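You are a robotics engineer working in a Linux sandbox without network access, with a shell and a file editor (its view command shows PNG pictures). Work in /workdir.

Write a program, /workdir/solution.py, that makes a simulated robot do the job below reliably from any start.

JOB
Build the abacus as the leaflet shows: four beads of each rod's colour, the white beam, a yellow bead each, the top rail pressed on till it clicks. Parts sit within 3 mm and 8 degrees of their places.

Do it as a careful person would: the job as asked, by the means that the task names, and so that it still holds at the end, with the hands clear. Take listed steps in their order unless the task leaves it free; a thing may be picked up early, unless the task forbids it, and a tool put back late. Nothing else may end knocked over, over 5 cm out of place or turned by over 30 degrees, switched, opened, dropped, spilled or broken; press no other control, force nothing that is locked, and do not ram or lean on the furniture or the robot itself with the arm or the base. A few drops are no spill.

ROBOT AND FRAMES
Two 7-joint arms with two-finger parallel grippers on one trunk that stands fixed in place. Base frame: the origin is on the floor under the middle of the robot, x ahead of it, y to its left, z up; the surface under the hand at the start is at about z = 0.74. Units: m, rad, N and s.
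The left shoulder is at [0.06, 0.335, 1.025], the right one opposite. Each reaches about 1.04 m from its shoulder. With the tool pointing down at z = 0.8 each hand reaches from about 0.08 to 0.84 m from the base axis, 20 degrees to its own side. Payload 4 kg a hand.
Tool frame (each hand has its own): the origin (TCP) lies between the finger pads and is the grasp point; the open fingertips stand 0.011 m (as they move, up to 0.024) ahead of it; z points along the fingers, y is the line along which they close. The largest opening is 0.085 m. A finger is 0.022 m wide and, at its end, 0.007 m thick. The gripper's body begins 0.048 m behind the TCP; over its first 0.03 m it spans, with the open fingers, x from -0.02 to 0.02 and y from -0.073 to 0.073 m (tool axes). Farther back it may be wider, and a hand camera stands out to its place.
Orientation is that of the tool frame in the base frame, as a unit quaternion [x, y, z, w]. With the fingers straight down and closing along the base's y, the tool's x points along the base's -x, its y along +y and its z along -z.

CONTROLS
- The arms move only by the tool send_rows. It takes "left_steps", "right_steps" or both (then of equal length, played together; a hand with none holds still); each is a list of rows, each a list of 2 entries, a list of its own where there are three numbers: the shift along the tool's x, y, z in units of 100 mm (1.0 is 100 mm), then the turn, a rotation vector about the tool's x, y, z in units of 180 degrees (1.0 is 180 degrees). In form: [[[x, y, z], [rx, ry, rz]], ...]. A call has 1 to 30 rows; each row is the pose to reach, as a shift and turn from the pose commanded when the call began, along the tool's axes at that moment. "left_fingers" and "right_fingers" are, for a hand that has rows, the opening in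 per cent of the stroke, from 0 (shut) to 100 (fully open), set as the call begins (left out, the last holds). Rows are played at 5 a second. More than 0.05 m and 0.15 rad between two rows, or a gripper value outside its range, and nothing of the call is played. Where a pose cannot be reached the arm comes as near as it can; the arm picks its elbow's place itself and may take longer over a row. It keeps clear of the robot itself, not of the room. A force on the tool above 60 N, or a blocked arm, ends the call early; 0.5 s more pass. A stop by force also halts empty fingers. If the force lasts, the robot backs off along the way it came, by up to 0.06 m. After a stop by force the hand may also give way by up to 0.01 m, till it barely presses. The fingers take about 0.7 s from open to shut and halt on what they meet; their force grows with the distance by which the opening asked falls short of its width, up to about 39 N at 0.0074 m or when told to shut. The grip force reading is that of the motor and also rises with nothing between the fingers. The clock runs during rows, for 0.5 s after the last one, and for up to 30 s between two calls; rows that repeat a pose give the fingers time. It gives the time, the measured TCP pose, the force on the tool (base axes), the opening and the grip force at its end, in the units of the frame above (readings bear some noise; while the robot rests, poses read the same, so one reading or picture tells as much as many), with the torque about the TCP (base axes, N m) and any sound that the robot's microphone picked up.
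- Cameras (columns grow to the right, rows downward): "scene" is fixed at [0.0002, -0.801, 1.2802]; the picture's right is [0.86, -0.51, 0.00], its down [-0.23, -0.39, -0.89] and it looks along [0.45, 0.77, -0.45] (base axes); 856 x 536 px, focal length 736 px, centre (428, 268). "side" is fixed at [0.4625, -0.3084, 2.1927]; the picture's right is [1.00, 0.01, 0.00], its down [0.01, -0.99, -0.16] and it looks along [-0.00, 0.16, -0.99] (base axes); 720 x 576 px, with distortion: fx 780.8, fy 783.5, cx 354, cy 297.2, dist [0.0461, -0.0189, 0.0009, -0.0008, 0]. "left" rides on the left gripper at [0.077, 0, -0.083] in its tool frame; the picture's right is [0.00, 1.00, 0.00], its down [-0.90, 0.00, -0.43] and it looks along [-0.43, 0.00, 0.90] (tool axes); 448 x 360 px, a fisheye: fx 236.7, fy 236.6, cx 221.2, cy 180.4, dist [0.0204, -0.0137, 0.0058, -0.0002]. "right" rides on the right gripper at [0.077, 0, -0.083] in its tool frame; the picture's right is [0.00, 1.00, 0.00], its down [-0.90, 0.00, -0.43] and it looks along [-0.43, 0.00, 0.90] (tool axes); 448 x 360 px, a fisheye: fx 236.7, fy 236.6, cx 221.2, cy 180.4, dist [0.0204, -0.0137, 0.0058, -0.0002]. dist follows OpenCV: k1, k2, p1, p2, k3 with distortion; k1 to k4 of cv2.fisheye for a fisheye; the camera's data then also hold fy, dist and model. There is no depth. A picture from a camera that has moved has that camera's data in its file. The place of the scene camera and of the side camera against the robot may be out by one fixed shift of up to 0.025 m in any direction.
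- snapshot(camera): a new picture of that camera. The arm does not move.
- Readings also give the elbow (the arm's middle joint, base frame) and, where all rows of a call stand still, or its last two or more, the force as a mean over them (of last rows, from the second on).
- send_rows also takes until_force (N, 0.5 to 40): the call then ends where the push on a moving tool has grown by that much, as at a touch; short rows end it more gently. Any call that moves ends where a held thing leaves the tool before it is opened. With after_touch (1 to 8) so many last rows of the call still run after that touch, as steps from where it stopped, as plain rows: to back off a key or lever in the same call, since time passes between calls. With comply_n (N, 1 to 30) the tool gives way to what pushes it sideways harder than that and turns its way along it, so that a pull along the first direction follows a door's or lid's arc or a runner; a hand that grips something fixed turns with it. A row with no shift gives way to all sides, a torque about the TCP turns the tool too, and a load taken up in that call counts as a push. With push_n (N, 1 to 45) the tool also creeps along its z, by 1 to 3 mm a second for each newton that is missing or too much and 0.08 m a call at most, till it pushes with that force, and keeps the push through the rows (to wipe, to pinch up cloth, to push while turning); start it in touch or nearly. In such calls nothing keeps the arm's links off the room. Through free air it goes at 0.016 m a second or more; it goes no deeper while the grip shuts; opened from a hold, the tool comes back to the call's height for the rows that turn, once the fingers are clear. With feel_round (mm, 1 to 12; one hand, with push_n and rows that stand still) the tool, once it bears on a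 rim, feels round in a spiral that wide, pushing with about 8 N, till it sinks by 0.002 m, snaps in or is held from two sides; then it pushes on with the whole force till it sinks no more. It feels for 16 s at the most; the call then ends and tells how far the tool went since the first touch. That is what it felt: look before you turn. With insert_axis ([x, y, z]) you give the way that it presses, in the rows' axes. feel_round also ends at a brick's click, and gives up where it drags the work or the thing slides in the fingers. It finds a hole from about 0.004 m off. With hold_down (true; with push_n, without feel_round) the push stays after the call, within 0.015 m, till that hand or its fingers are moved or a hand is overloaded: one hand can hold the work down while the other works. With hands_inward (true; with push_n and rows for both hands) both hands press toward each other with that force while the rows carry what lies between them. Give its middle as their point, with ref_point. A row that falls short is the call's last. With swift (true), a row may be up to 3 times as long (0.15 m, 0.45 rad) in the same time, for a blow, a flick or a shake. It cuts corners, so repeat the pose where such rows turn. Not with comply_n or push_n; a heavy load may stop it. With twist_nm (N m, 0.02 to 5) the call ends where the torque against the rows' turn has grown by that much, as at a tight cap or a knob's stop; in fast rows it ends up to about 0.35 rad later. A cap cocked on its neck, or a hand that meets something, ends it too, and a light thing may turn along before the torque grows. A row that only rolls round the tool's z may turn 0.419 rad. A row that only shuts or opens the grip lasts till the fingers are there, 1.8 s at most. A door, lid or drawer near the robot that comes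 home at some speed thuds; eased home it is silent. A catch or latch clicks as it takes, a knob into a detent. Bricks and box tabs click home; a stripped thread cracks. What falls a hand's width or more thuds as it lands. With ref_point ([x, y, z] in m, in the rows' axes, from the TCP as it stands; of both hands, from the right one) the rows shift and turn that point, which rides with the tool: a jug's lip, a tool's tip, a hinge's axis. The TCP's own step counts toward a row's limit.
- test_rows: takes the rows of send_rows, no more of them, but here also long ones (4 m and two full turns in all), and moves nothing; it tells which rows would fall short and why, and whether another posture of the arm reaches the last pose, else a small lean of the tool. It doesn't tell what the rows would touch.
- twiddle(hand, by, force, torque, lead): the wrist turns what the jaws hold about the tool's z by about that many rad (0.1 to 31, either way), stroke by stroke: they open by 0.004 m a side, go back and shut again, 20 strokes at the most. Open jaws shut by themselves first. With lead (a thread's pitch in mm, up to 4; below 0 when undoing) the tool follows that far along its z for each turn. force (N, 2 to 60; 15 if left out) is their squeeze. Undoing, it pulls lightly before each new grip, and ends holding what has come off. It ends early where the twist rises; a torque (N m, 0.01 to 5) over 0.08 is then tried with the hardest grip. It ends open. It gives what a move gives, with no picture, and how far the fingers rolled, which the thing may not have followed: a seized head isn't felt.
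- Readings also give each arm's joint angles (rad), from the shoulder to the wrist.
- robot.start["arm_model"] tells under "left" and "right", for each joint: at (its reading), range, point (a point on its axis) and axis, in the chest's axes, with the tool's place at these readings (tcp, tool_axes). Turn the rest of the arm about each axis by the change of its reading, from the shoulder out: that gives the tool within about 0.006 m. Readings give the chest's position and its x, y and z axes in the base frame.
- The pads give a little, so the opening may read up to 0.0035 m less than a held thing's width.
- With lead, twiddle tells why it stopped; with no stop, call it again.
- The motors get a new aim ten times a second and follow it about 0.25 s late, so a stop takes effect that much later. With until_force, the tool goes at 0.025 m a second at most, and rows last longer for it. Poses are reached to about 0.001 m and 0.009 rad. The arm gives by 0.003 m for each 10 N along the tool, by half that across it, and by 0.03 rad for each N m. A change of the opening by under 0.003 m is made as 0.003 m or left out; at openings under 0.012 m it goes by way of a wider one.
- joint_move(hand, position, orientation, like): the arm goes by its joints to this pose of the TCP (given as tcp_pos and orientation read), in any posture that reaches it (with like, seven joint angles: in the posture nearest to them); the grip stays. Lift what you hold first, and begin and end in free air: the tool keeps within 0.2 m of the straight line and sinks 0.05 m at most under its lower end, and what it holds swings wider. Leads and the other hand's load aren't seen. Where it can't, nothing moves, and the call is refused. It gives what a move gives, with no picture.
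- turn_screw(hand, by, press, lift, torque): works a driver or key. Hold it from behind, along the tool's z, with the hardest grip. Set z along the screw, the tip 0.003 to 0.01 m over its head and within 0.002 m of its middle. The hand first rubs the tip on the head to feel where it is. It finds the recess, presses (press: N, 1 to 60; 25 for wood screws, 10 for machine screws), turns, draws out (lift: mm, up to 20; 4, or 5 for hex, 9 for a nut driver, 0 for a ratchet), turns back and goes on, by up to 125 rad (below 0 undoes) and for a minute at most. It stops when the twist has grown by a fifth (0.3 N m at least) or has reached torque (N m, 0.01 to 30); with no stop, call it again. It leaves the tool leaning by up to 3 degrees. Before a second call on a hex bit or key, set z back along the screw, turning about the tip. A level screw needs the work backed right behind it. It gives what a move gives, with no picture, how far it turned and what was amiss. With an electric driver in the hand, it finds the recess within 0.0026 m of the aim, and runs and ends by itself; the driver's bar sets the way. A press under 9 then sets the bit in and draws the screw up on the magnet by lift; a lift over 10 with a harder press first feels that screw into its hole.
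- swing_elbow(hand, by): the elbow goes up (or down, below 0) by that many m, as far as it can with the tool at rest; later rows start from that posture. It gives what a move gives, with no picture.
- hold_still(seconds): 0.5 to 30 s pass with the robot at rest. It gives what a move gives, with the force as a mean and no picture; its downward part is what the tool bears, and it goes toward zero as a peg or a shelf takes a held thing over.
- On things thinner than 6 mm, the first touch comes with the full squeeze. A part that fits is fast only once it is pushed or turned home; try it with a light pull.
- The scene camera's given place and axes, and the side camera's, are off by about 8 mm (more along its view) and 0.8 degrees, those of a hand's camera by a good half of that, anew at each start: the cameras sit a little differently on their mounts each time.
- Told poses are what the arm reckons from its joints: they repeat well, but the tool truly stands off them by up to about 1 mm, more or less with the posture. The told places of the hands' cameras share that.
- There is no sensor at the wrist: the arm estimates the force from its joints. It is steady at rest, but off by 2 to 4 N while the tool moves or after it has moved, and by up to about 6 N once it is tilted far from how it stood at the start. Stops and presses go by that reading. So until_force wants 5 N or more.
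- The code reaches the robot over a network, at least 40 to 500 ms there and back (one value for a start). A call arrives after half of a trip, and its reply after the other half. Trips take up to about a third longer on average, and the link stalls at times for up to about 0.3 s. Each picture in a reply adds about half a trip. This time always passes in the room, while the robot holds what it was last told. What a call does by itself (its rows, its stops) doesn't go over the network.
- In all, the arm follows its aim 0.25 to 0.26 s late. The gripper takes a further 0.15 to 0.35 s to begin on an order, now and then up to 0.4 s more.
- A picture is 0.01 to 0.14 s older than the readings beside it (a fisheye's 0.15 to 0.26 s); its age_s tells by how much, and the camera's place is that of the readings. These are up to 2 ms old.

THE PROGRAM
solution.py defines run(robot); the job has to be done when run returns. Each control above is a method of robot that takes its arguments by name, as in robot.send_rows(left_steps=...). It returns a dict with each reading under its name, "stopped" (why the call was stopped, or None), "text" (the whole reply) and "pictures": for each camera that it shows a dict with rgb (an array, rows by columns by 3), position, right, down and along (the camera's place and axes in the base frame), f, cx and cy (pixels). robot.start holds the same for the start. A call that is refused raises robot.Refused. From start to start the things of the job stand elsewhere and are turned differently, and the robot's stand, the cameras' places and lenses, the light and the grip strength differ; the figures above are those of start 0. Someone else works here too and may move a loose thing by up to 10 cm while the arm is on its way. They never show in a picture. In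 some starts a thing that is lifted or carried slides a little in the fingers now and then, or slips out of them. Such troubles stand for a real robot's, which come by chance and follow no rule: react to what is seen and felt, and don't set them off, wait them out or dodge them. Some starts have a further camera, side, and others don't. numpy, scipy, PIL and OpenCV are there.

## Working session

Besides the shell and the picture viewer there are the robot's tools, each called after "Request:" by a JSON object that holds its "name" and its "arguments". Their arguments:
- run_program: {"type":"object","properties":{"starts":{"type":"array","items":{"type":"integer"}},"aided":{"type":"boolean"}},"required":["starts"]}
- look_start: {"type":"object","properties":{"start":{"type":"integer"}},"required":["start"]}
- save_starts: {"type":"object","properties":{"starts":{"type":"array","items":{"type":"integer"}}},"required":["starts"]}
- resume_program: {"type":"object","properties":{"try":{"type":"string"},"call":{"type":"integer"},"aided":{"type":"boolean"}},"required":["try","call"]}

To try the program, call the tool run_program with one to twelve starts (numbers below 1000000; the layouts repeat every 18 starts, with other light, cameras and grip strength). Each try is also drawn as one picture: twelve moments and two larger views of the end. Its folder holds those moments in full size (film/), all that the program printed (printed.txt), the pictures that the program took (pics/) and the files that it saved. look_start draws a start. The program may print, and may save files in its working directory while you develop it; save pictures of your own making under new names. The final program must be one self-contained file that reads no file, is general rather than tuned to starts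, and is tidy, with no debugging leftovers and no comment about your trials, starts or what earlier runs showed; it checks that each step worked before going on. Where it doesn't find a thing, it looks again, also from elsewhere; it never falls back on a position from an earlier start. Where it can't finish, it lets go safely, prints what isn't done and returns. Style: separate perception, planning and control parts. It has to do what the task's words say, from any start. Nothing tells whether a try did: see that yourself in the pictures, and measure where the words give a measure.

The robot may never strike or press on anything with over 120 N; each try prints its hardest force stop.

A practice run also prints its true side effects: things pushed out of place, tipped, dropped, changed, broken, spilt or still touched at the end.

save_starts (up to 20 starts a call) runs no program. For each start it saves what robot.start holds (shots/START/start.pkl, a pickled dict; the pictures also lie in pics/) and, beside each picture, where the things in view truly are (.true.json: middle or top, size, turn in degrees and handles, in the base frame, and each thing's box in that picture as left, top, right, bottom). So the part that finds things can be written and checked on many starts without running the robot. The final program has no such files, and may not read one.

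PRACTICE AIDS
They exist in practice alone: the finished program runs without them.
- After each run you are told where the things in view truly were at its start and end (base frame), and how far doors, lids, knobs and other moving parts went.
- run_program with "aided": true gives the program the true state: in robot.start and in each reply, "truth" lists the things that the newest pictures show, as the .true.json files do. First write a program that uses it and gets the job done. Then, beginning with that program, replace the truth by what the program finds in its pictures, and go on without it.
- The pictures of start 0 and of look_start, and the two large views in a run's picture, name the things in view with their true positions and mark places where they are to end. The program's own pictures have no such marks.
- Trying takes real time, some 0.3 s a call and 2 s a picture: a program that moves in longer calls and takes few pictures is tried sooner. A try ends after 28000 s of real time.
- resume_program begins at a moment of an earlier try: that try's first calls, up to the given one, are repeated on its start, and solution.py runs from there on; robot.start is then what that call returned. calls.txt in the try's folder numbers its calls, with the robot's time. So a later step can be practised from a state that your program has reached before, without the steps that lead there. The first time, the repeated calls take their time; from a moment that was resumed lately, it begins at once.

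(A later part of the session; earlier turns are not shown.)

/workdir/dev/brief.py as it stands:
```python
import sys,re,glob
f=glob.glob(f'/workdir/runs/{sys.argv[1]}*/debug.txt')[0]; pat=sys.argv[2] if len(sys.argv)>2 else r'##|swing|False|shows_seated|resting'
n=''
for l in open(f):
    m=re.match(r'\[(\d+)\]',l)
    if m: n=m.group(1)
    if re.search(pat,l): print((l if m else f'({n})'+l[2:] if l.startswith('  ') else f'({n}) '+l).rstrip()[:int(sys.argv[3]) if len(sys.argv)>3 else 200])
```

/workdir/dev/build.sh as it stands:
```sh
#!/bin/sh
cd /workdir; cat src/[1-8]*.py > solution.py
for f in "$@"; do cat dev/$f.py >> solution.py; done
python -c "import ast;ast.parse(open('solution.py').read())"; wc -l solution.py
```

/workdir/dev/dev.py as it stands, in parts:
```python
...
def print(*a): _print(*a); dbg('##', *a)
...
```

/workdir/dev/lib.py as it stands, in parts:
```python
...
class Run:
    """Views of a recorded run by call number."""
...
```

```bash
cd /workdir && cat src/80_control.py
```

```text
# ============================================================================
# Control
# ============================================================================

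class Mishap(Exception):
    """Something did not go as planned."""


class Slip(Mishap):
    """The part has left the fingers."""

    def __init__(self, hand):
        super().__init__(f"it slipped out of the {hand.name} hand")
        self.hand = hand


class Missing(Mishap):
    """A thing is not to be found, or cannot be got at."""


class Hand:
    """One arm with its gripper and its camera. The hold is the pose of the held part in the tool frame."""

    def __init__(self, robot, name):
        self.robot, self.name = robot, name
        self.arm, self.mount = Arm(robot.start, name), Mount()
        self.held, self.hold, self.hold_is_sure = None, None, False
        self.clicks = 0
        self._read(robot.start)

    def _read(self, reply):
        self.aim = self.pose = frame(reply[f"{self.name}_tcp_pos"],
                                     Rotation.from_quat(reply[f"{self.name}_orientation"]).as_matrix())
        self.angles = np.array(reply[f"{self.name}_joint angles"])
        self.opening = max(0.0, reply[f"{self.name}_width"])
        self.clicks += any(sound in str(reply.get("heard")) for sound in ("snap", "click"))

    def _call(self, control, **arguments):
        try:
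            reply = control(**arguments)
        except self.robot.Refused as refusal:
            raise Mishap(f"the {self.name} arm refuses a move ({refusal})") from refusal
        self._read(reply)
        if self.held and self.opening < KINDS[self.held].height / 2:
            self.held = None
            raise Slip(self)
        return reply

    def solids(self):
        load = [solid.moved(self.hold) for solid in KINDS[self.held].solids if not solid.mark] if self.held else []
        return hand_solids(self.opening) + load

    def look(self):
        picture = self.robot.snapshot(camera=self.name)["pictures"][self.name]
        return View(picture, self.mount, self.pose, self.opening)

    def play(self, path, fingers=None, **limits):
        """Moves through the poses; tells whether the last was reached. The limits are those of send_rows."""
        path = list(path) + [path[-1]]
        if fingers is not None:
            limits[f"{self.name}_fingers"] = float(np.clip(100 * fingers / STROKE, 0, 100))
        while path:
            poses = list(itertools.takewhile(lambda pose: offset(self.aim, pose)[1] < 2.8, path[:30]))
            path = path[len(poses):]
            rows = [[(10 * local[:3, 3]).tolist(), (rotvec(local[:3, :3]) / np.pi).tolist()]
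                    for local in inverse(self.aim) @ np.array(poses)]
            stopped = self._call(self.robot.send_rows, **{f"{self.name}_steps": rows}, **limits)["stopped"]
            if stopped and "as much as was asked" not in stopped:
                raise Mishap(stopped)
            distance, angle = offset(self.pose, poses[-1])
            if stopped or distance > 3.5 * MM or angle > 2 * DEG:
                return False
            halfway = turn(rotvec(self.pose[:3, :3] @ poses[-1][:3, :3].T) / 2) @ poses[-1][:3, :3]
            self.aim = frame((self.pose[:3, 3] + poses[-1][:3, 3]) / 2, halfway)
        return True

    def move(self, goal, step=ROW_LENGTH, **options):
        return self.play(glide(self.aim, goal, step=step), **options)

    def set_fingers(self, opening):
        self.play([self.aim], opening)

    def push_down(self, force, **options):
        rows = {f"{self.name}_steps": np.zeros((8, 2, 3)).tolist()}
        self._call(self.robot.send_rows, **rows, push_n=force, insert_axis=(-self.pose[2, :3]).tolist(), **options)

    def let_go(self):
        self.held = None
        self.set_fingers(self.opening + Planner.RELEASE_SLACK)

    def lift_elbow(self):
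        self._call(self.robot.swing_elbow, hand=self.name, by=0.25)

    def unwind(self):
        """Brings the arm from any posture into an easy one, with the hand parked."""
        parked = self.arm.parked
        if self.pose[2, 3] < parked[2, 3] - 0.04:
            self.move(self.arm.drawn_in(shifted(self.aim, UP * (parked[2, 3] - self.aim[2, 3]))))
        self.lift_elbow()
        self._call(self.robot.joint_move, hand=self.name, position=parked[:3, 3].tolist(), like=Arm.EASY_POSTURE,
                   orientation=Rotation.from_matrix(parked[:3, :3]).as_quat().tolist())


class Builder:
    """Does the steps of the leaflet, checks each and makes good what goes wrong."""

    TRIES, TRIES_PER_GRIP = 30, 6
    # Viewpoints of the left hand as x, y, z, yaw and pitch; the right hand's are their mirror images.
    SURVEY = ((0.42, 0.33, 1.0, 180, 0), (0.6, 0.33, 0.98, 180, 22), (0.58, 0.24, 0.98, 100, 0),
              (0.45, 0.08, 1.0, 140, 0), (0.58, 0.1, 0.98, 160, 25), (0.5, 0.22, 0.98, 255, 0))
    SECOND_SURVEY = ((0.33, 0.1, 0.97, 120, 0), (0.35, 0.38, 0.97, 100, 15), (0.6, 0.38, 0.97, 110, 15),
                     (0.66, 0.4, 0.97, 185, 30), (0.66, 0.2, 0.97, 200, 30), (0.6, 0.0, 0.97, 130, 25),
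                     (0.5, 0.05, 0.97, 230, 0))
    # Where to aim after so many misses, in mm along and across the row of rods.
    NUDGES = ((0, 0), (0, 0), (1.4, 0), (-1.4, 0), (0, 1.4), (0, -1.4), (0, 0), (1.7, 1.7), (-1.7, -1.7),
              (1.7, -1.7), (-1.7, 1.7), (2.8, 0), (-2.8, 0), (0, 2.8), (0, -2.8))

    def __init__(self, robot):
        self.robot = robot
        self.hands = [Hand(robot, "left"), Hand(robot, "right")]
        self.scene = Scene()
        self.planner = Planner(self.scene, self.hands)
        self.steps = leaflet_steps(ROD_COLOURS)
        self.hand, self.misses = self.hands[0], 0

    # Getting about

    def travel(self, hand, goal, fingers=None):
        for other in self.hands:
            if other is not hand:
                self.park(other)
        self.go(hand, goal, fingers)

    def go(self, hand, goal, fingers=None):
        for remedy in (hand.lift_elbow, hand.unwind, None):
            for _ in range(2):
                path = self.planner.route(hand, goal)
                if path and hand.play(path, fingers):
                    return
                if not path:
                    break
            if remedy:
                hand.move(self.planner.raised(hand, hand.aim))
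                remedy()
        raise Mishap(f"the {hand.name} hand finds no way to {goal[:3, 3].round(2)}")

    def park(self, hand):
        if max(offset(hand.pose, hand.arm.parked)) > 0.03:
            self.go(hand, hand.arm.parked)
            if abs(hand.angles[2]) > 0.5:
                hand.unwind()

    # Looking

    def tour(self, hand, poses):
        views = []
        for pose in (self.planner.raised(hand, pose) for pose in poses):
            try:
                if np.isfinite(hand.arm.strain(pose)):
                    self.travel(hand, pose)
                    if not hand.held and hand.opening < STROKE - 0.01:
                        hand.set_fingers(STROKE)
                    views.append(hand.look())
            except Mishap as mishap:
                print(f"A viewpoint is left out: {mishap}.")
        return views

    def views_round(self, hand, place, radius=0.07):
        """Pictures of a place from four sides."""
        place = place * [1, 1, 0] + UP * TRAVEL_Z
        bearing = hand.arm.bearing(pointing_down(place, 0))
        return self.tour(hand, [pointing_down(place, bearing + yaw * hand.arm.side * DEG) @ frame(X * out)
                                for yaw, out in ((180, -0.15), (270, radius), (180, radius), (90, radius))])

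    def survey(self, viewpoints, hands=None):
        return [view for hand in hands or self.hands for view in self.tour(hand, [
            pointing_down((x, y * hand.arm.side, z), yaw * hand.arm.side * DEG, Y * pitch * DEG)
            for x, y, z, yaw, pitch in viewpoints])]

    def get_to_know(self):
        """Finds the base, calibrates the cameras on it and finds all else."""
        for hand in self.hands:
            hand.unwind()
        views = []
        for viewpoints in (self.SURVEY, self.SECOND_SURVEY):
            views += self.survey(viewpoints)
            if self.scene.base or self.scene.place_base(views):
                self.scene.place_room(views)
            if self.scene.leaflet:
                break
        if self.scene.base is None:
            raise Missing("the base is nowhere to be seen")
        for hand in reversed(self.hands):
            views += self.views_round(hand, self.scene.base.place, 0.0)
        self.scene.calibrate(views)
        self.scene.place_room(views)
        self.scene.take_stock(views)

    def find_base_again(self, hand):
        """Looks for a base that is not where it was, and comes back."""
        print("The base does not show where it was: looking for it.")
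        start, views = hand.aim, self.views_round(hand, self.scene.base.place)
        if not (self.scene.place_base(views) or self.scene.place_base(views + self.survey(self.SURVEY, [hand]))):
            raise Missing("the base is nowhere to be seen")
        self.travel(hand, start)

    def measure_hold(self, hand, views):
        """Measures how the part is held, in the hand's own view and in any others; gives the part."""
        held = part(hand.held, hand.pose @ hand.hold)
        if is_bead(held.name):
            held.solids = held.bulk + BEAD_RINGS
        screens = [view.hand for view in views] if len(views) > 1 else []
        hand.hold_is_sure = find_in_hand(held, views, self.scene.standing + screens) > 0.5
        if hand.hold_is_sure:
            hand.hold = squared_hold(hand.held, inverse(hand.pose) @ held.pose)
        return held

    def look(self, hand, screens=()):
        """Takes a picture, and measures in it how the part is held and where the base stands.

        Gives the view, and the held part as a list.
        """
        view, held = hand.look(), []
        if hand.held:
            held = [self.measure_hold(hand, [view])]
        if not self.scene.check_base(view, held + list(screens)):
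            self.find_base_again(hand)
        return view, held

    def look_round(self, hand, place):
        """Finds the parts round a place anew."""
        views = self.views_round(hand, place)
        if views:
            self.scene.search(views, place, 0.15)

    def choose_grip(self, step, favourite=None):
        """The best grip on any part that the step can use; looks for such parts anew where there is none."""
        if favourite and favourite.body in self.scene.loose:
            grip = self.planner.grip(favourite.hand, favourite.body, step)
            if grip:
                return grip
        views = []
        for viewpoints in ((), self.SURVEY, self.SECOND_SURVEY):
            if viewpoints:
                print(f"{step.title}: none that a hand can grip is known, looking again.")
                for hand in self.hands:
                    views += self.survey(viewpoints, [hand]) + self.views_round(hand, self.scene.base.place)
                self.scene.place_base(views)
                self.scene.take_stock(views)
            pairs = list(itertools.product(self.hands, self.scene.parts(step.name)))
            grips = [self.planner.grip(hand, body, step) for hand, body in pairs]
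            if any(grips):
                return min(filter(None, grips), key=lambda grip: grip.cost)
            drags = [self.planner.dragging(hand, body) for hand, body in pairs]
            if any(drags):
                self.drag(min(filter(None, drags), key=lambda drag: drag.cost))
                raise Mishap("it lay where no hand could grip it")
        raise Missing("none is found that a hand can grip")

    # Handling

    def drag(self, plan):
        """Sets the shut fingertips on a part, draws it along and looks where it has got to."""
        hand, start = plan.hand, shifted(plan.tool, UP * 6 * MM)
        self.travel(hand, backed(start, APPROACH), 0.0)
        if hand.move(start, step=5 * MM, until_force=9):
            if not hand.move(shifted(plan.tool, -UP * 6 * MM), step=1.5 * MM, until_force=6):
                pressed = shifted(hand.aim, -UP * 2.5 * MM)
                hand.play([pressed] + glide(pressed, shifted(pressed, plan.shift), step=5 * MM), until_force=20)
        hand.play([shifted(hand.aim, UP * 6 * MM)])
        hand.move(backed(hand.aim, APPROACH / 2))
        self.look_round(hand, plan.body.place + plan.shift / 2)

    def home_in(self, step):
        """Brings a hand before a part, looking at it from high up and from close by; gives the grip."""
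        grip, views = None, []
        for _ in range(10):
            grip = self.choose_grip(step, grip)
            hand = grip.hand
            before = hand.arm.drawn_in(backed(grip.tool, APPROACH))
            distance, angle = offset(hand.pose, before)
            if views and distance < 0.01 and angle < 10 * DEG:
                return grip
            if not views or flat_distance(hand.pose[:3, 3], before[:3, 3]) > 0.09:
                before, views = self.planner.raised(hand, before), []
            self.travel(hand, before, grip.opening)
            views = views[-1:] + [self.look(hand)[0]]
            self.scene.review(views, grip.body.place, 0.1)
        raise Mishap("it does not stay put")

    def grasp(self, grip):
        """Brings the fingers round the part and shuts them; goes back with open fingers if that fails."""
        hand, body, before = grip.hand, grip.body, grip.hand.aim
        near = backed(grip.tool, APPROACH / 2)
        try:
            hand.play(glide(before, near) + glide(near, grip.tool, step=5 * MM), grip.opening, until_force=9)
            if offset(hand.pose, grip.tool)[0] > 2.5 * MM:
                raise Mishap("the fingers met something on their way to it")
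            if not self.scene.still_there(body, hand.look()):
                raise Mishap("it does not show between the fingers")
            hand.set_fingers(0.0)
            excess = hand.opening - grip.width
            if not -4 * MM < excess < 7 * MM:
                hand.set_fingers(grip.opening)
                raise Mishap("the fingers did not close on it as they should")
        except Mishap:
            hand.move(before)
            raise
        hold = squared_hold(body.name, inverse(hand.pose) @ body.pose)
        hand.held, hand.hold = body.name, hold if is_bead(body.name) or excess > 1.2 * MM else flat_hold(hold)
        hand.hold[1, 3] = 0.0

    def pick(self, step):
        """Picks up a part for the step; gives the hand that holds it."""
        for hand in self.hands:
            if abs(hand.angles[2]) > 0.9:
                self.park(hand)
        grip = self.home_in(step)
        hand = grip.hand
        try:
            self.grasp(grip)
        except Mishap:
            self.planner.failed_grips.append(grip.tool)
            self.look_round(hand, grip.body.place)
            raise
        self.scene.loose.remove(grip.body)
        hand.move(hand.arm.drawn_in(shifted(hand.aim, UP * APPROACH)), step=0.015)
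        return hand

    def put_down(self, hand, step):
        """Lays the held part on a free spot."""
        for seen in (False, False, False, True):
            tool = self.planner.resting(hand, step)
            if tool is None:
                raise Mishap("there is no free spot to lay it on")
            above = shifted(tool, UP * APPROACH)
            if seen or flat_distance(hand.pose[:3, 3], tool[:3, 3]) < 0.03:
                break
            self.travel(hand, self.planner.raised(hand, above))
            view, held = self.look(hand)
            self.scene.review([view], tool[:3, 3], 0.12, held)
        self.travel(hand, shifted(tool, UP * 0.025))
        hand.move(tool, step=2 * MM, until_force=6)
        body = upside_up(part(step.name, hand.pose @ hand.hold))
        hand.let_go()
        hand.move(above)
        body.pose = lying_pose(body, self.scene.boards)
        self.scene.loose.append(body)

    def hand_over(self, giver):
        """Lets the other hand take a bar that is not held by its top."""
        taker = next(hand for hand in self.hands if hand is not giver)
        self.park(taker)
        taker.set_fingers(STROKE / 2)
        plan = self.planner.handover(giver, taker)
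        if plan is None:
            raise Mishap("the hands find no way to turn it over")
        self.go(giver, plan.offer)
        views, side = [giver.look()], side_facing(giver.held, giver.hold, -UP)
        self.go(taker, backed(self.measure_hold(giver, views).pose @ plan.taking, APPROACH))
        bar = self.measure_hold(giver, views + [taker.look()])
        if side_facing(giver.held, giver.hold, -UP) == side:
            self.grasp(Grip(plan.cost, taker, bar, bar.pose @ plan.taking, plan.width, STROKE / 2))
            giver.let_go()
            giver.move(backed(giver.aim, APPROACH))

    def line_up(self, hand, step):
        """Carries the part to the rods and measures both there; gives the plan for the rest, or None."""
        plan = None
        for looks in range(6):
            plan = self.planner.threading(hand, hand.hold, step, plan)
            if plan is None:
                return None
            goal = self.planner.lookout(hand, step, plan.tool)
            distance, angle = offset(hand.pose, goal)
            if looks and distance < 0.012 and angle < 6 * DEG:
                return plan if hand.hold_is_sure else None
            self.travel(hand, goal)
            self.look(hand)
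        raise Mishap("it does not stay lined up")

    def thread(self, hand, step, plan):
        """Lowers the held part over the rods as far as the hand can go, and lets go of it."""
        tool = shifted(plan.tool, self.scene.base.pose[:3, :2] @ self.NUDGES[self.misses % len(self.NUDGES)] * MM)
        tips = ROD_TOP + KINDS[step.name].height / 2 - step.seat[2, 3]
        entry, inside, end = (shifted(tool, UP * max(lift, plan.lift)) for lift in (tips + 6 * MM, tips - 8 * MM, 0))
        over = self.planner.raised(hand, tool)
        if offset(hand.pose, over)[0] > 0.02:
            self.travel(hand, over)
        path = glide(hand.aim, entry) + [entry] + glide(entry, inside, step=2 * MM) + glide(inside, end, step=5 * MM)
        if not hand.play(path, until_force=7):
            caught = tool[2, 3] + tips - 4 * MM
            if hand.pose[2, 3] > caught and not is_bead(step.name):
                hand.push_down(9, feel_round=3)
            if hand.pose[2, 3] > caught:
                self.misses += 1
                hand.move(over)
                raise Mishap("it met the tip of a rod")
            hand.move(shifted(hand.aim, UP * (end[2, 3] - hand.aim[2, 3])), step=2 * MM, until_force=10)
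        hand.let_go()
        hand.move(self.planner.raised(hand, hand.aim))

    def press_home(self, hand):
        """Presses on the rail's middle with shut fingers, harder each time, till it has clicked."""
        tool = self.planner.pressing(hand, apply(self.scene.base.pose, UP * RAIL_TOP))
        if tool is None:
            raise Mishap("it is out of reach")
        self.travel(hand, hand.arm.drawn_in(shifted(tool, UP * 0.03)), 0.0)
        touched = not hand.move(shifted(tool, -UP * 0.006), step=2 * MM, until_force=6)
        if touched and hand.pose[2, 3] < tool[2, 3] + 6 * MM:
            for force in (15, 30, 45):
                hand.push_down(force)
                if hand.clicks:
                    break
        hand.move(shifted(hand.aim, UP * 0.05))

    def is_seated(self, hand, step):
        """Looks at the step's seat, from a second side too if the first does not show the part in it."""
        for pose in self.planner.inspections(hand, step.seat):
            self.travel(hand, pose)
            view, _ = self.look(hand, [self.scene.seated(step)])
            if self.scene.shows_seated(step, view):
                return True
        return False

    def deliver(self, step):
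        """Takes a part to the step's rods, or a step nearer to a grip that allows it; tells whether it may be there."""
        hand = self.hand = next((hand for hand in self.hands if hand.held), None) or self.pick(step)
        plan = self.line_up(hand, step)
        if plan:
            hand.clicks = 0
            self.thread(hand, step, plan)
        elif side_facing(step.name, hand.hold, -UP):
            self.hand_over(hand)
        else:
            self.put_down(hand, step)
        return bool(plan)

    def finish(self, step):
        """Makes sure that a delivered part is in its seat; where it is not, looks for it. Tells whether it is."""
        hand = self.hand
        for _ in range(3):
            if step.name == "rail":
                self.press_home(hand)
            if not self.is_seated(hand, step):
                print(f"{step.title}: it does not show in its seat.")
                self.look_round(hand, self.scene.seated(step).place)
                return False
            if step.name != "rail" or hand.clicks:
                return True
        raise Missing("it does not click")

    def do_step(self, step):
        """Brings one part to its seat; tells whether it is there."""
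        self.misses, setbacks, delivered, fell_at = 0, 0, False, None
        for _ in range(self.TRIES):
            try:
                if setbacks >= self.TRIES_PER_GRIP and self.hand.held:
                    setbacks = 0
                    self.put_down(self.hand, step)
                if fell_at is not None:
                    self.look_round(self.hand, fell_at)
                fell_at = None
                if delivered or self.deliver(step):
                    delivered = True
                    if self.finish(step):
                        return True
                    delivered = False
            except Slip as slip:
                print(f"{step.title}: {slip}.")
                self.hand, fell_at = slip.hand, slip.hand.pose[:3, 3]
                delivered = flat_distance(fell_at, self.scene.seated(step).place) < 0.03
            except Missing:
                if step.name != "rail" and self.is_seated(self.hand, step):
                    return True
                raise
            except Mishap as mishap:
                print(f"{step.title}: {mishap}.")
                setbacks += 1
        return False

    def build(self):
        """Does the steps in their order, as far as it can."""
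        self.get_to_know()
        self.steps = leaflet_steps(self.scene.dots)
        while self.steps and self.do_step(self.steps[0]):
            self.scene.build_in(self.steps.pop(0))

    def clear_hands(self):
        """Lays down what is still held and parks the hands."""
        for hand in sorted(self.hands, key=lambda hand: not hand.held):
            try:
                if hand.held:
                    self.put_down(hand, self.steps[0])
                self.park(hand)
            except Mishap as mishap:
                print(f"The {hand.name} hand stays where it is: {mishap}.")


def run(robot):
    builder = Builder(robot)
    try:
        builder.build()
    except Mishap as mishap:
        print(f"Giving up: {mishap}.")
    builder.clear_hands()
    undone = [step.title for step in builder.steps]
    print("Not done: " + ", ".join(undone) + "." if undone else "The abacus is built.")
```

```bash
cd /workdir && cat dev/mkresume.py && sed -n 290,312p runs/026_start65/calls.txt | cut -c1-150 && python dev/brief.py 026_start65 | head -30
```

```text
"""mkresume.py RUN CALL [extra dev files]: builds a solution.py that goes on from that call of that run."""
import sys,base64,subprocess
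exec(open('/workdir/dev/lib.py').read())
r=Run(sys.argv[1]); n=int(sys.argv[2]); st=dict(r.states[max(k for k in r.states if k<=n)])
last=next(l[2] for l in r.log[n::-1] if l[0]!='snapshot')
start={k:v for k,v in r.start.items() if k!='pictures'}
blob=base64.b64encode(pickle.dumps((start,st))).decode()
open('/workdir/dev/resume.py','w').write(f'''
import base64
_START, _ST = pickle.loads(base64.b64decode("{blob}"))
def PRELUDE(self): pass
def _resumed(self):
    sc = self.scene; st = _ST; sc.dots = st['dots']; sc.wall.pose = st['wall']
    sc.base = Body('base', base_solids(sc.dots), st['base']); sc.leaflet = Body('leaflet', LEAFLET, st['leaflet'])
    self.steps = leaflet_steps(sc.dots)
    for _ in range(st['built']): sc.build_in(self.steps.pop(0))
    sc.boards = [Body('board', BOARD, p) for p in st['boards']]; sc.loose = [part(n, p) for n, p in st['loose']]
    for h in self.hands:
        h.mount.pose = st['mounts'][h.name]; h.held, h.hold = st['holds'][h.name]
        h._read(self.robot.hold_still(seconds=0.5))
    PRELUDE(self)
    while self.steps and self.do_step(self.steps[0]): self.scene.build_in(self.steps.pop(0))
Builder.build = _resumed
_rinit = Recorder.__init__
def _rnew(s, robot): _rinit(s, robot); s.start = _START; LOG[0] = ('start', {{}}, _START)
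Recorder.__init__ = _rnew
''')
subprocess.run(['sh','/workdir/dev/build.sh','dev','resume']+sys.argv[3:])
290 675.6 s send_rows
291 675.9 s snapshot
292 680.0 s send_rows
293 680.2 s snapshot
294 682.1 s send_rows
295 684.0 s send_rows
296 688.0 s send_rows
297 688.2 s snapshot
298 694.2 s send_rows
299 695.6 s send_rows
300 696.9 s send_rows
301 698.4 s send_rows
302 698.6 s snapshot
303 701.0 s send_rows
304 701.2 s snapshot
305 704.0 s send_rows
306 705.8 s send_rows
307 706.0 s snapshot
308 709.9 s send_rows
309 710.1 s snapshot
310 713.8 s send_rows
311 714.0 s snapshot
312 717.7 s send_rows
[1] swing_elbow left 0 {} t 1.4 [0.4875, 0.2399, 1.0671] q [-0.19, 0.36, -0.58, 1.41, 0.2, 1.43, 2.75] ey 0.3639 w 0.0851 F [-0.3, 0.8, -0.4] []
[3] swing_elbow right 0 {} t 11.4 [0.4397, -0.1343, 1.0426] q [0.18, 0.32, -0.4, 1.51, 0.13, 1.34, 2.54] ey -0.3121 w 0.0851 F [0.2, -0.3, 0.4] []
(62)  shows_seated 0.0s red bead 1 True 1.0
(78)  shows_seated 0.0s red bead 2 True 1.0
(97)  shows_seated 0.0s red bead 3 True 0.9
(114)  shows_seated 0.0s red bead 4 True 0.86
(129)  shows_seated 0.0s blue bead 1 True 0.99
(144)  shows_seated 0.0s blue bead 2 True 1.0
(159)  shows_seated 0.0s blue bead 3 True 0.81
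(165)  still_there 0.1s False [373.3 377.9 749. ] yaw -0.0 tilt 0.0 [434.64   0.01]
(175) ## blue bead 4: it does not show between the fingers.
(190)  shows_seated 0.0s blue bead 4 True 0.79
(206)  shows_seated 0.0s green bead 1 True 1.0
(221)  shows_seated 0.0s green bead 2 True 1.0
(236)  shows_seated 0.0s green bead 3 True 1.0
(253)  shows_seated 0.0s green bead 4 True 0.82
(270)  shows_seated 0.0s white beam True [313.45   0.99]
(286)  shows_seated 0.0s yellow bead on the red rod True 0.52
(302)  shows_seated 0.0s yellow bead on the blue rod False 0.25
(304)  shows_seated 0.0s yellow bead on the blue rod False 0.25
(304) ## yellow bead on the blue rod: it does not show in its seat.
[315] swing_elbow right 0 {} t 730.6 [0.4203, -0.3597, 1.0594] q [0.53, 0.15, 0.72, 1.69, -0.1, 1.35, 0.21] ey -0.303 w 0.0851 F [0.1, 1.0, 0.0] []
(332)  shows_seated 0.0s yellow bead on the blue rod True 0.75
(332) ## yellow bead on the green rod: none that a hand can grip is known, looking again.
(374) ## yellow bead on the green rod: none that a hand can grip is known, looking again.
[422] swing_elbow right 0 {} t 999.2 [0.4211, -0.3604, 1.0608] q [0.74, 0.18, 1.0, 1.69, -0.15, 1.36, 0.28] ey -0.2819 w 0.0851 F [-1.1, 0.6, -0.8] []
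(425)  shows_seated 0.0s yellow bead on the green rod False 0.0
(427)  shows_seated 0.0s yellow bead on the green rod False 0.0
(427) ## Giving up: none is found that a hand can grip.
[429] swing_elbow left 0 {} t 1014.2 [0.4197, 0.3604, 1.0591] q [0.35, 0.13, 0.51, 1.69, -0.07, 1.33, 0.17] ey 0.3162 w 0.0851 F [-1.0, 1.3, -0.8] []
```

```bash
cd /workdir && python dev/mkresume.py 026_start65 286
```

```text
2141 solution.py
```

Request:
{"name": "resume_program", "arguments": {"try": "runs/026_start65", "call": 286}}

```text
start 65: the program ran to its end; ended at 993 s after 136 calls; force stops 0; side effects: none; picture: runs/027_start65/film.png
truly, at the start (base frame, m): abacus base middle [0.627, 0.041, 0.824], turned -17.0 degrees; red bead middle [0.838, 0.321, 0.75], turned 137.0 degrees; red bead middle [0.708, 0.476, 0.752], turned 64.0 degrees; red bead middle [0.793, 0.418, 0.757], turned -22.0 degrees; red bead middle [0.618, -0.106, 0.757], turned 127.0 degrees; yellow bead middle [0.705, 0.225, 0.757], turned -74.0 degrees; blue bead middle [0.677, 0.407, 0.757], turned 18.0 degrees; blue bead middle [0.62, 0.273, 0.757], turned 87.0 degrees; blue bead middle [0.374, 0.376, 0.749], turned -89.0 degrees; blue bead middle [0.426, -0.186, 0.749], turned -127.0 degrees; yellow bead middle [0.559, 0.48, 0.751], turned -118.0 degrees; green bead middle [0.61, -0.195, 0.757], turned -95.0 degrees; green bead middle [0.51, 0.305, 0.753], turned 11.0 degrees; green bead middle [0.621, -0.274, 0.757], turned 84.0 degrees; green bead middle [0.531, -0.18, 0.757], turned -108.0 degrees; yellow bead middle [0.561, -0.306, 0.757], turned 21.0 degrees
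truly, at the end (base frame, m): abacus base middle [0.628, 0.041, 0.824], turned -16.0 degrees; red bead middle [0.585, 0.054, 0.829], turned 124.0 degrees; red bead middle [0.585, 0.053, 0.811], turned -38.0 degrees; red bead middle [0.585, 0.053, 0.793], turned -40.0 degrees; red bead middle [0.585, 0.053, 0.775], turned 109.0 degrees; yellow bead middle [0.584, 0.053, 0.875], turned -90.0 degrees; blue bead middle [0.627, 0.041, 0.793], turned 20.0 degrees; blue bead middle [0.627, 0.041, 0.775], turned 80.0 degrees; blue bead middle [0.627, 0.041, 0.829], turned -24.0 degrees; blue bead middle [0.627, 0.041, 0.811], turned -128.0 degrees; yellow bead middle [0.627, 0.04, 0.875], turned 136.0 degrees; green bead middle [0.671, 0.029, 0.793], turned -84.0 degrees; green bead middle [0.671, 0.028, 0.829], turned -163.0 degrees; green bead middle [0.671, 0.028, 0.775], turned 80.0 degrees; green bead middle [0.671, 0.028, 0.811], turned -98.0 degrees; yellow bead middle [0.584, 0.053, 0.893], turned 5.0 degrees
yellow bead on the green rod: none that a hand can grip is known, looking again.
yellow bead on the green rod: none that a hand can grip is known, looking again.
Giving up: none is found that a hand can grip.
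Not done: yellow bead on the green rod, top rail.
```

```bash
cd /workdir && python - <<'E'
exec(open('dev/lib.py').read())
r=Run('026_start65')
for k in sorted(r.states):
    if 280<=k<=292: print(k, r.states[k]['built'], [n for n,p in r.states[k]['loose']])
E
python dev/brief.py 027_start65 | head
```

```text
281 13 ['rail', 'yellow', 'yellow']
286 13 ['rail', 'yellow', 'yellow']
289 14 ['rail', 'yellow', 'yellow']
291 14 ['rail', 'yellow', 'yellow']
(19)  shows_seated 0.0s yellow bead on the red rod True 0.75
[21] swing_elbow right 0 {} t 707.9 [0.4199, -0.3597, 1.0598] q [0.34, 0.13, 0.5, 1.69, -0.07, 1.34, 0.17] ey -0.3159 w 0.0452 F [1.1, 1.8, 0.7] []
(37)  shows_seated 0.0s yellow bead on the blue rod True 0.8
(37) ## yellow bead on the green rod: none that a hand can grip is known, looking again.
(80) ## yellow bead on the green rod: none that a hand can grip is known, looking again.
[128] swing_elbow right 0 {} t 976.2 [0.4199, -0.3598, 1.0618] q [0.72, 0.17, 0.95, 1.69, -0.13, 1.36, 0.25] ey -0.2871 w 0.0851 F [-0.8, 0.0, -0.4] []
(131)  shows_seated 0.0s yellow bead on the green rod False 0.0
(133)  shows_seated 0.0s yellow bead on the green rod False 0.0
(133) ## Giving up: none is found that a hand can grip.
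[135] swing_elbow left 0 {} t 991.0 [0.42, 0.3595, 1.0611] q [0.37, 0.13, 0.52, 1.68, -0.06, 1.34, 0.17] ey 0.3148 w 0.0851 F [-0.8, 0.9, -1.0] []
```

```bash
cd /workdir && python dev/mkresume.py 026_start65 289
```

```text
2141 solution.py
```

Request:
{"name": "resume_program", "arguments": {"try": "runs/026_start65", "call": 289}}

```text
start 65: the program ran to its end; ended at 837 s after 78 calls; force stops 0; side effects: none; picture: runs/028_start65/film.png
truly, at the start (base frame, m): abacus base middle [0.627, 0.041, 0.824], turned -17.0 degrees; red bead middle [0.838, 0.321, 0.75], turned 137.0 degrees; red bead middle [0.708, 0.476, 0.752], turned 64.0 degrees; red bead middle [0.793, 0.418, 0.757], turned -22.0 degrees; red bead middle [0.618, -0.106, 0.757], turned 127.0 degrees; yellow bead middle [0.705, 0.225, 0.757], turned -74.0 degrees; blue bead middle [0.677, 0.407, 0.757], turned 18.0 degrees; blue bead middle [0.62, 0.273, 0.757], turned 87.0 degrees; blue bead middle [0.374, 0.376, 0.749], turned -89.0 degrees; blue bead middle [0.426, -0.186, 0.749], turned -127.0 degrees; yellow bead middle [0.559, 0.48, 0.751], turned -118.0 degrees; green bead middle [0.61, -0.195, 0.757], turned -95.0 degrees; green bead middle [0.51, 0.305, 0.753], turned 11.0 degrees; green bead middle [0.621, -0.274, 0.757], turned 84.0 degrees; green bead middle [0.531, -0.18, 0.757], turned -108.0 degrees; yellow bead middle [0.561, -0.306, 0.757], turned 21.0 degrees
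truly, at the end (base frame, m): abacus base middle [0.628, 0.041, 0.824], turned -16.0 degrees; red bead middle [0.585, 0.054, 0.829], turned 124.0 degrees; red bead middle [0.585, 0.054, 0.811], turned -38.0 degrees; red bead middle [0.585, 0.053, 0.793], turned -40.0 degrees; red bead middle [0.585, 0.053, 0.775], turned 109.0 degrees; yellow bead middle [0.584, 0.053, 0.875], turned -90.0 degrees; blue bead middle [0.627, 0.041, 0.793], turned 20.0 degrees; blue bead middle [0.627, 0.041, 0.775], turned 80.0 degrees; blue bead middle [0.627, 0.041, 0.829], turned -24.0 degrees; blue bead middle [0.627, 0.041, 0.811], turned -128.0 degrees; yellow bead middle [0.671, 0.028, 0.875], turned 136.0 degrees; green bead middle [0.671, 0.029, 0.793], turned -84.0 degrees; green bead middle [0.671, 0.028, 0.829], turned -163.0 degrees; green bead middle [0.671, 0.028, 0.775], turned 80.0 degrees; green bead middle [0.671, 0.028, 0.811], turned -98.0 degrees; yellow bead middle [0.628, 0.04, 0.875], turned 5.0 degrees
top rail: it slipped out of the right hand.
The abacus is built.
```

View /workdir/runs/028_start65/film.png

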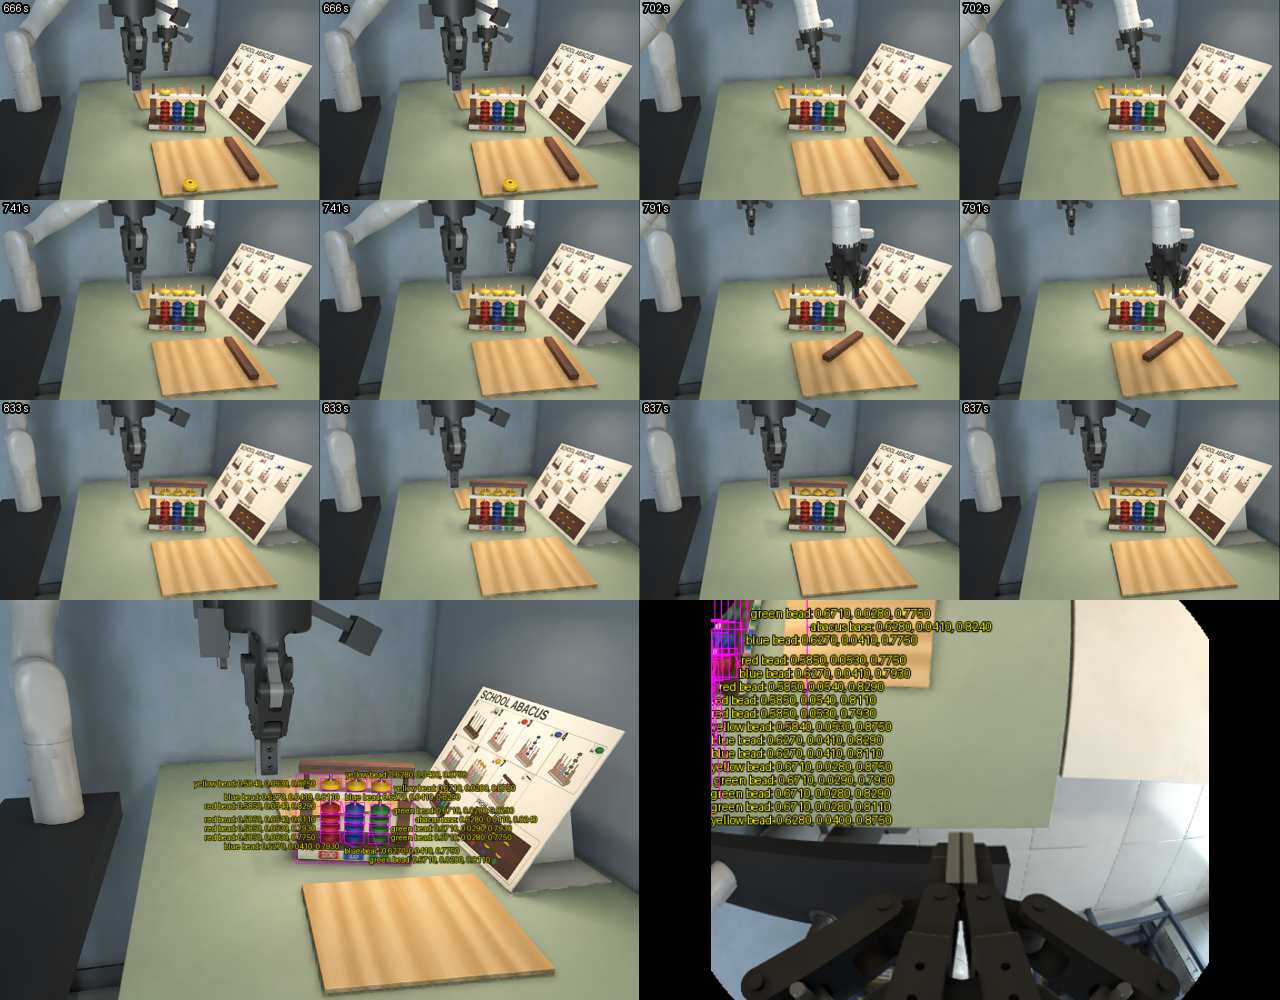

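```bash
cd /workdir && sh dev/build.sh dev && pgrep -af t60; free -m
```

```text
2122 solution.py
               total        used        free      shared  buff/cache   available
Mem:            3984         371        3477          13         372        3613
Swap:              0           0           0
```

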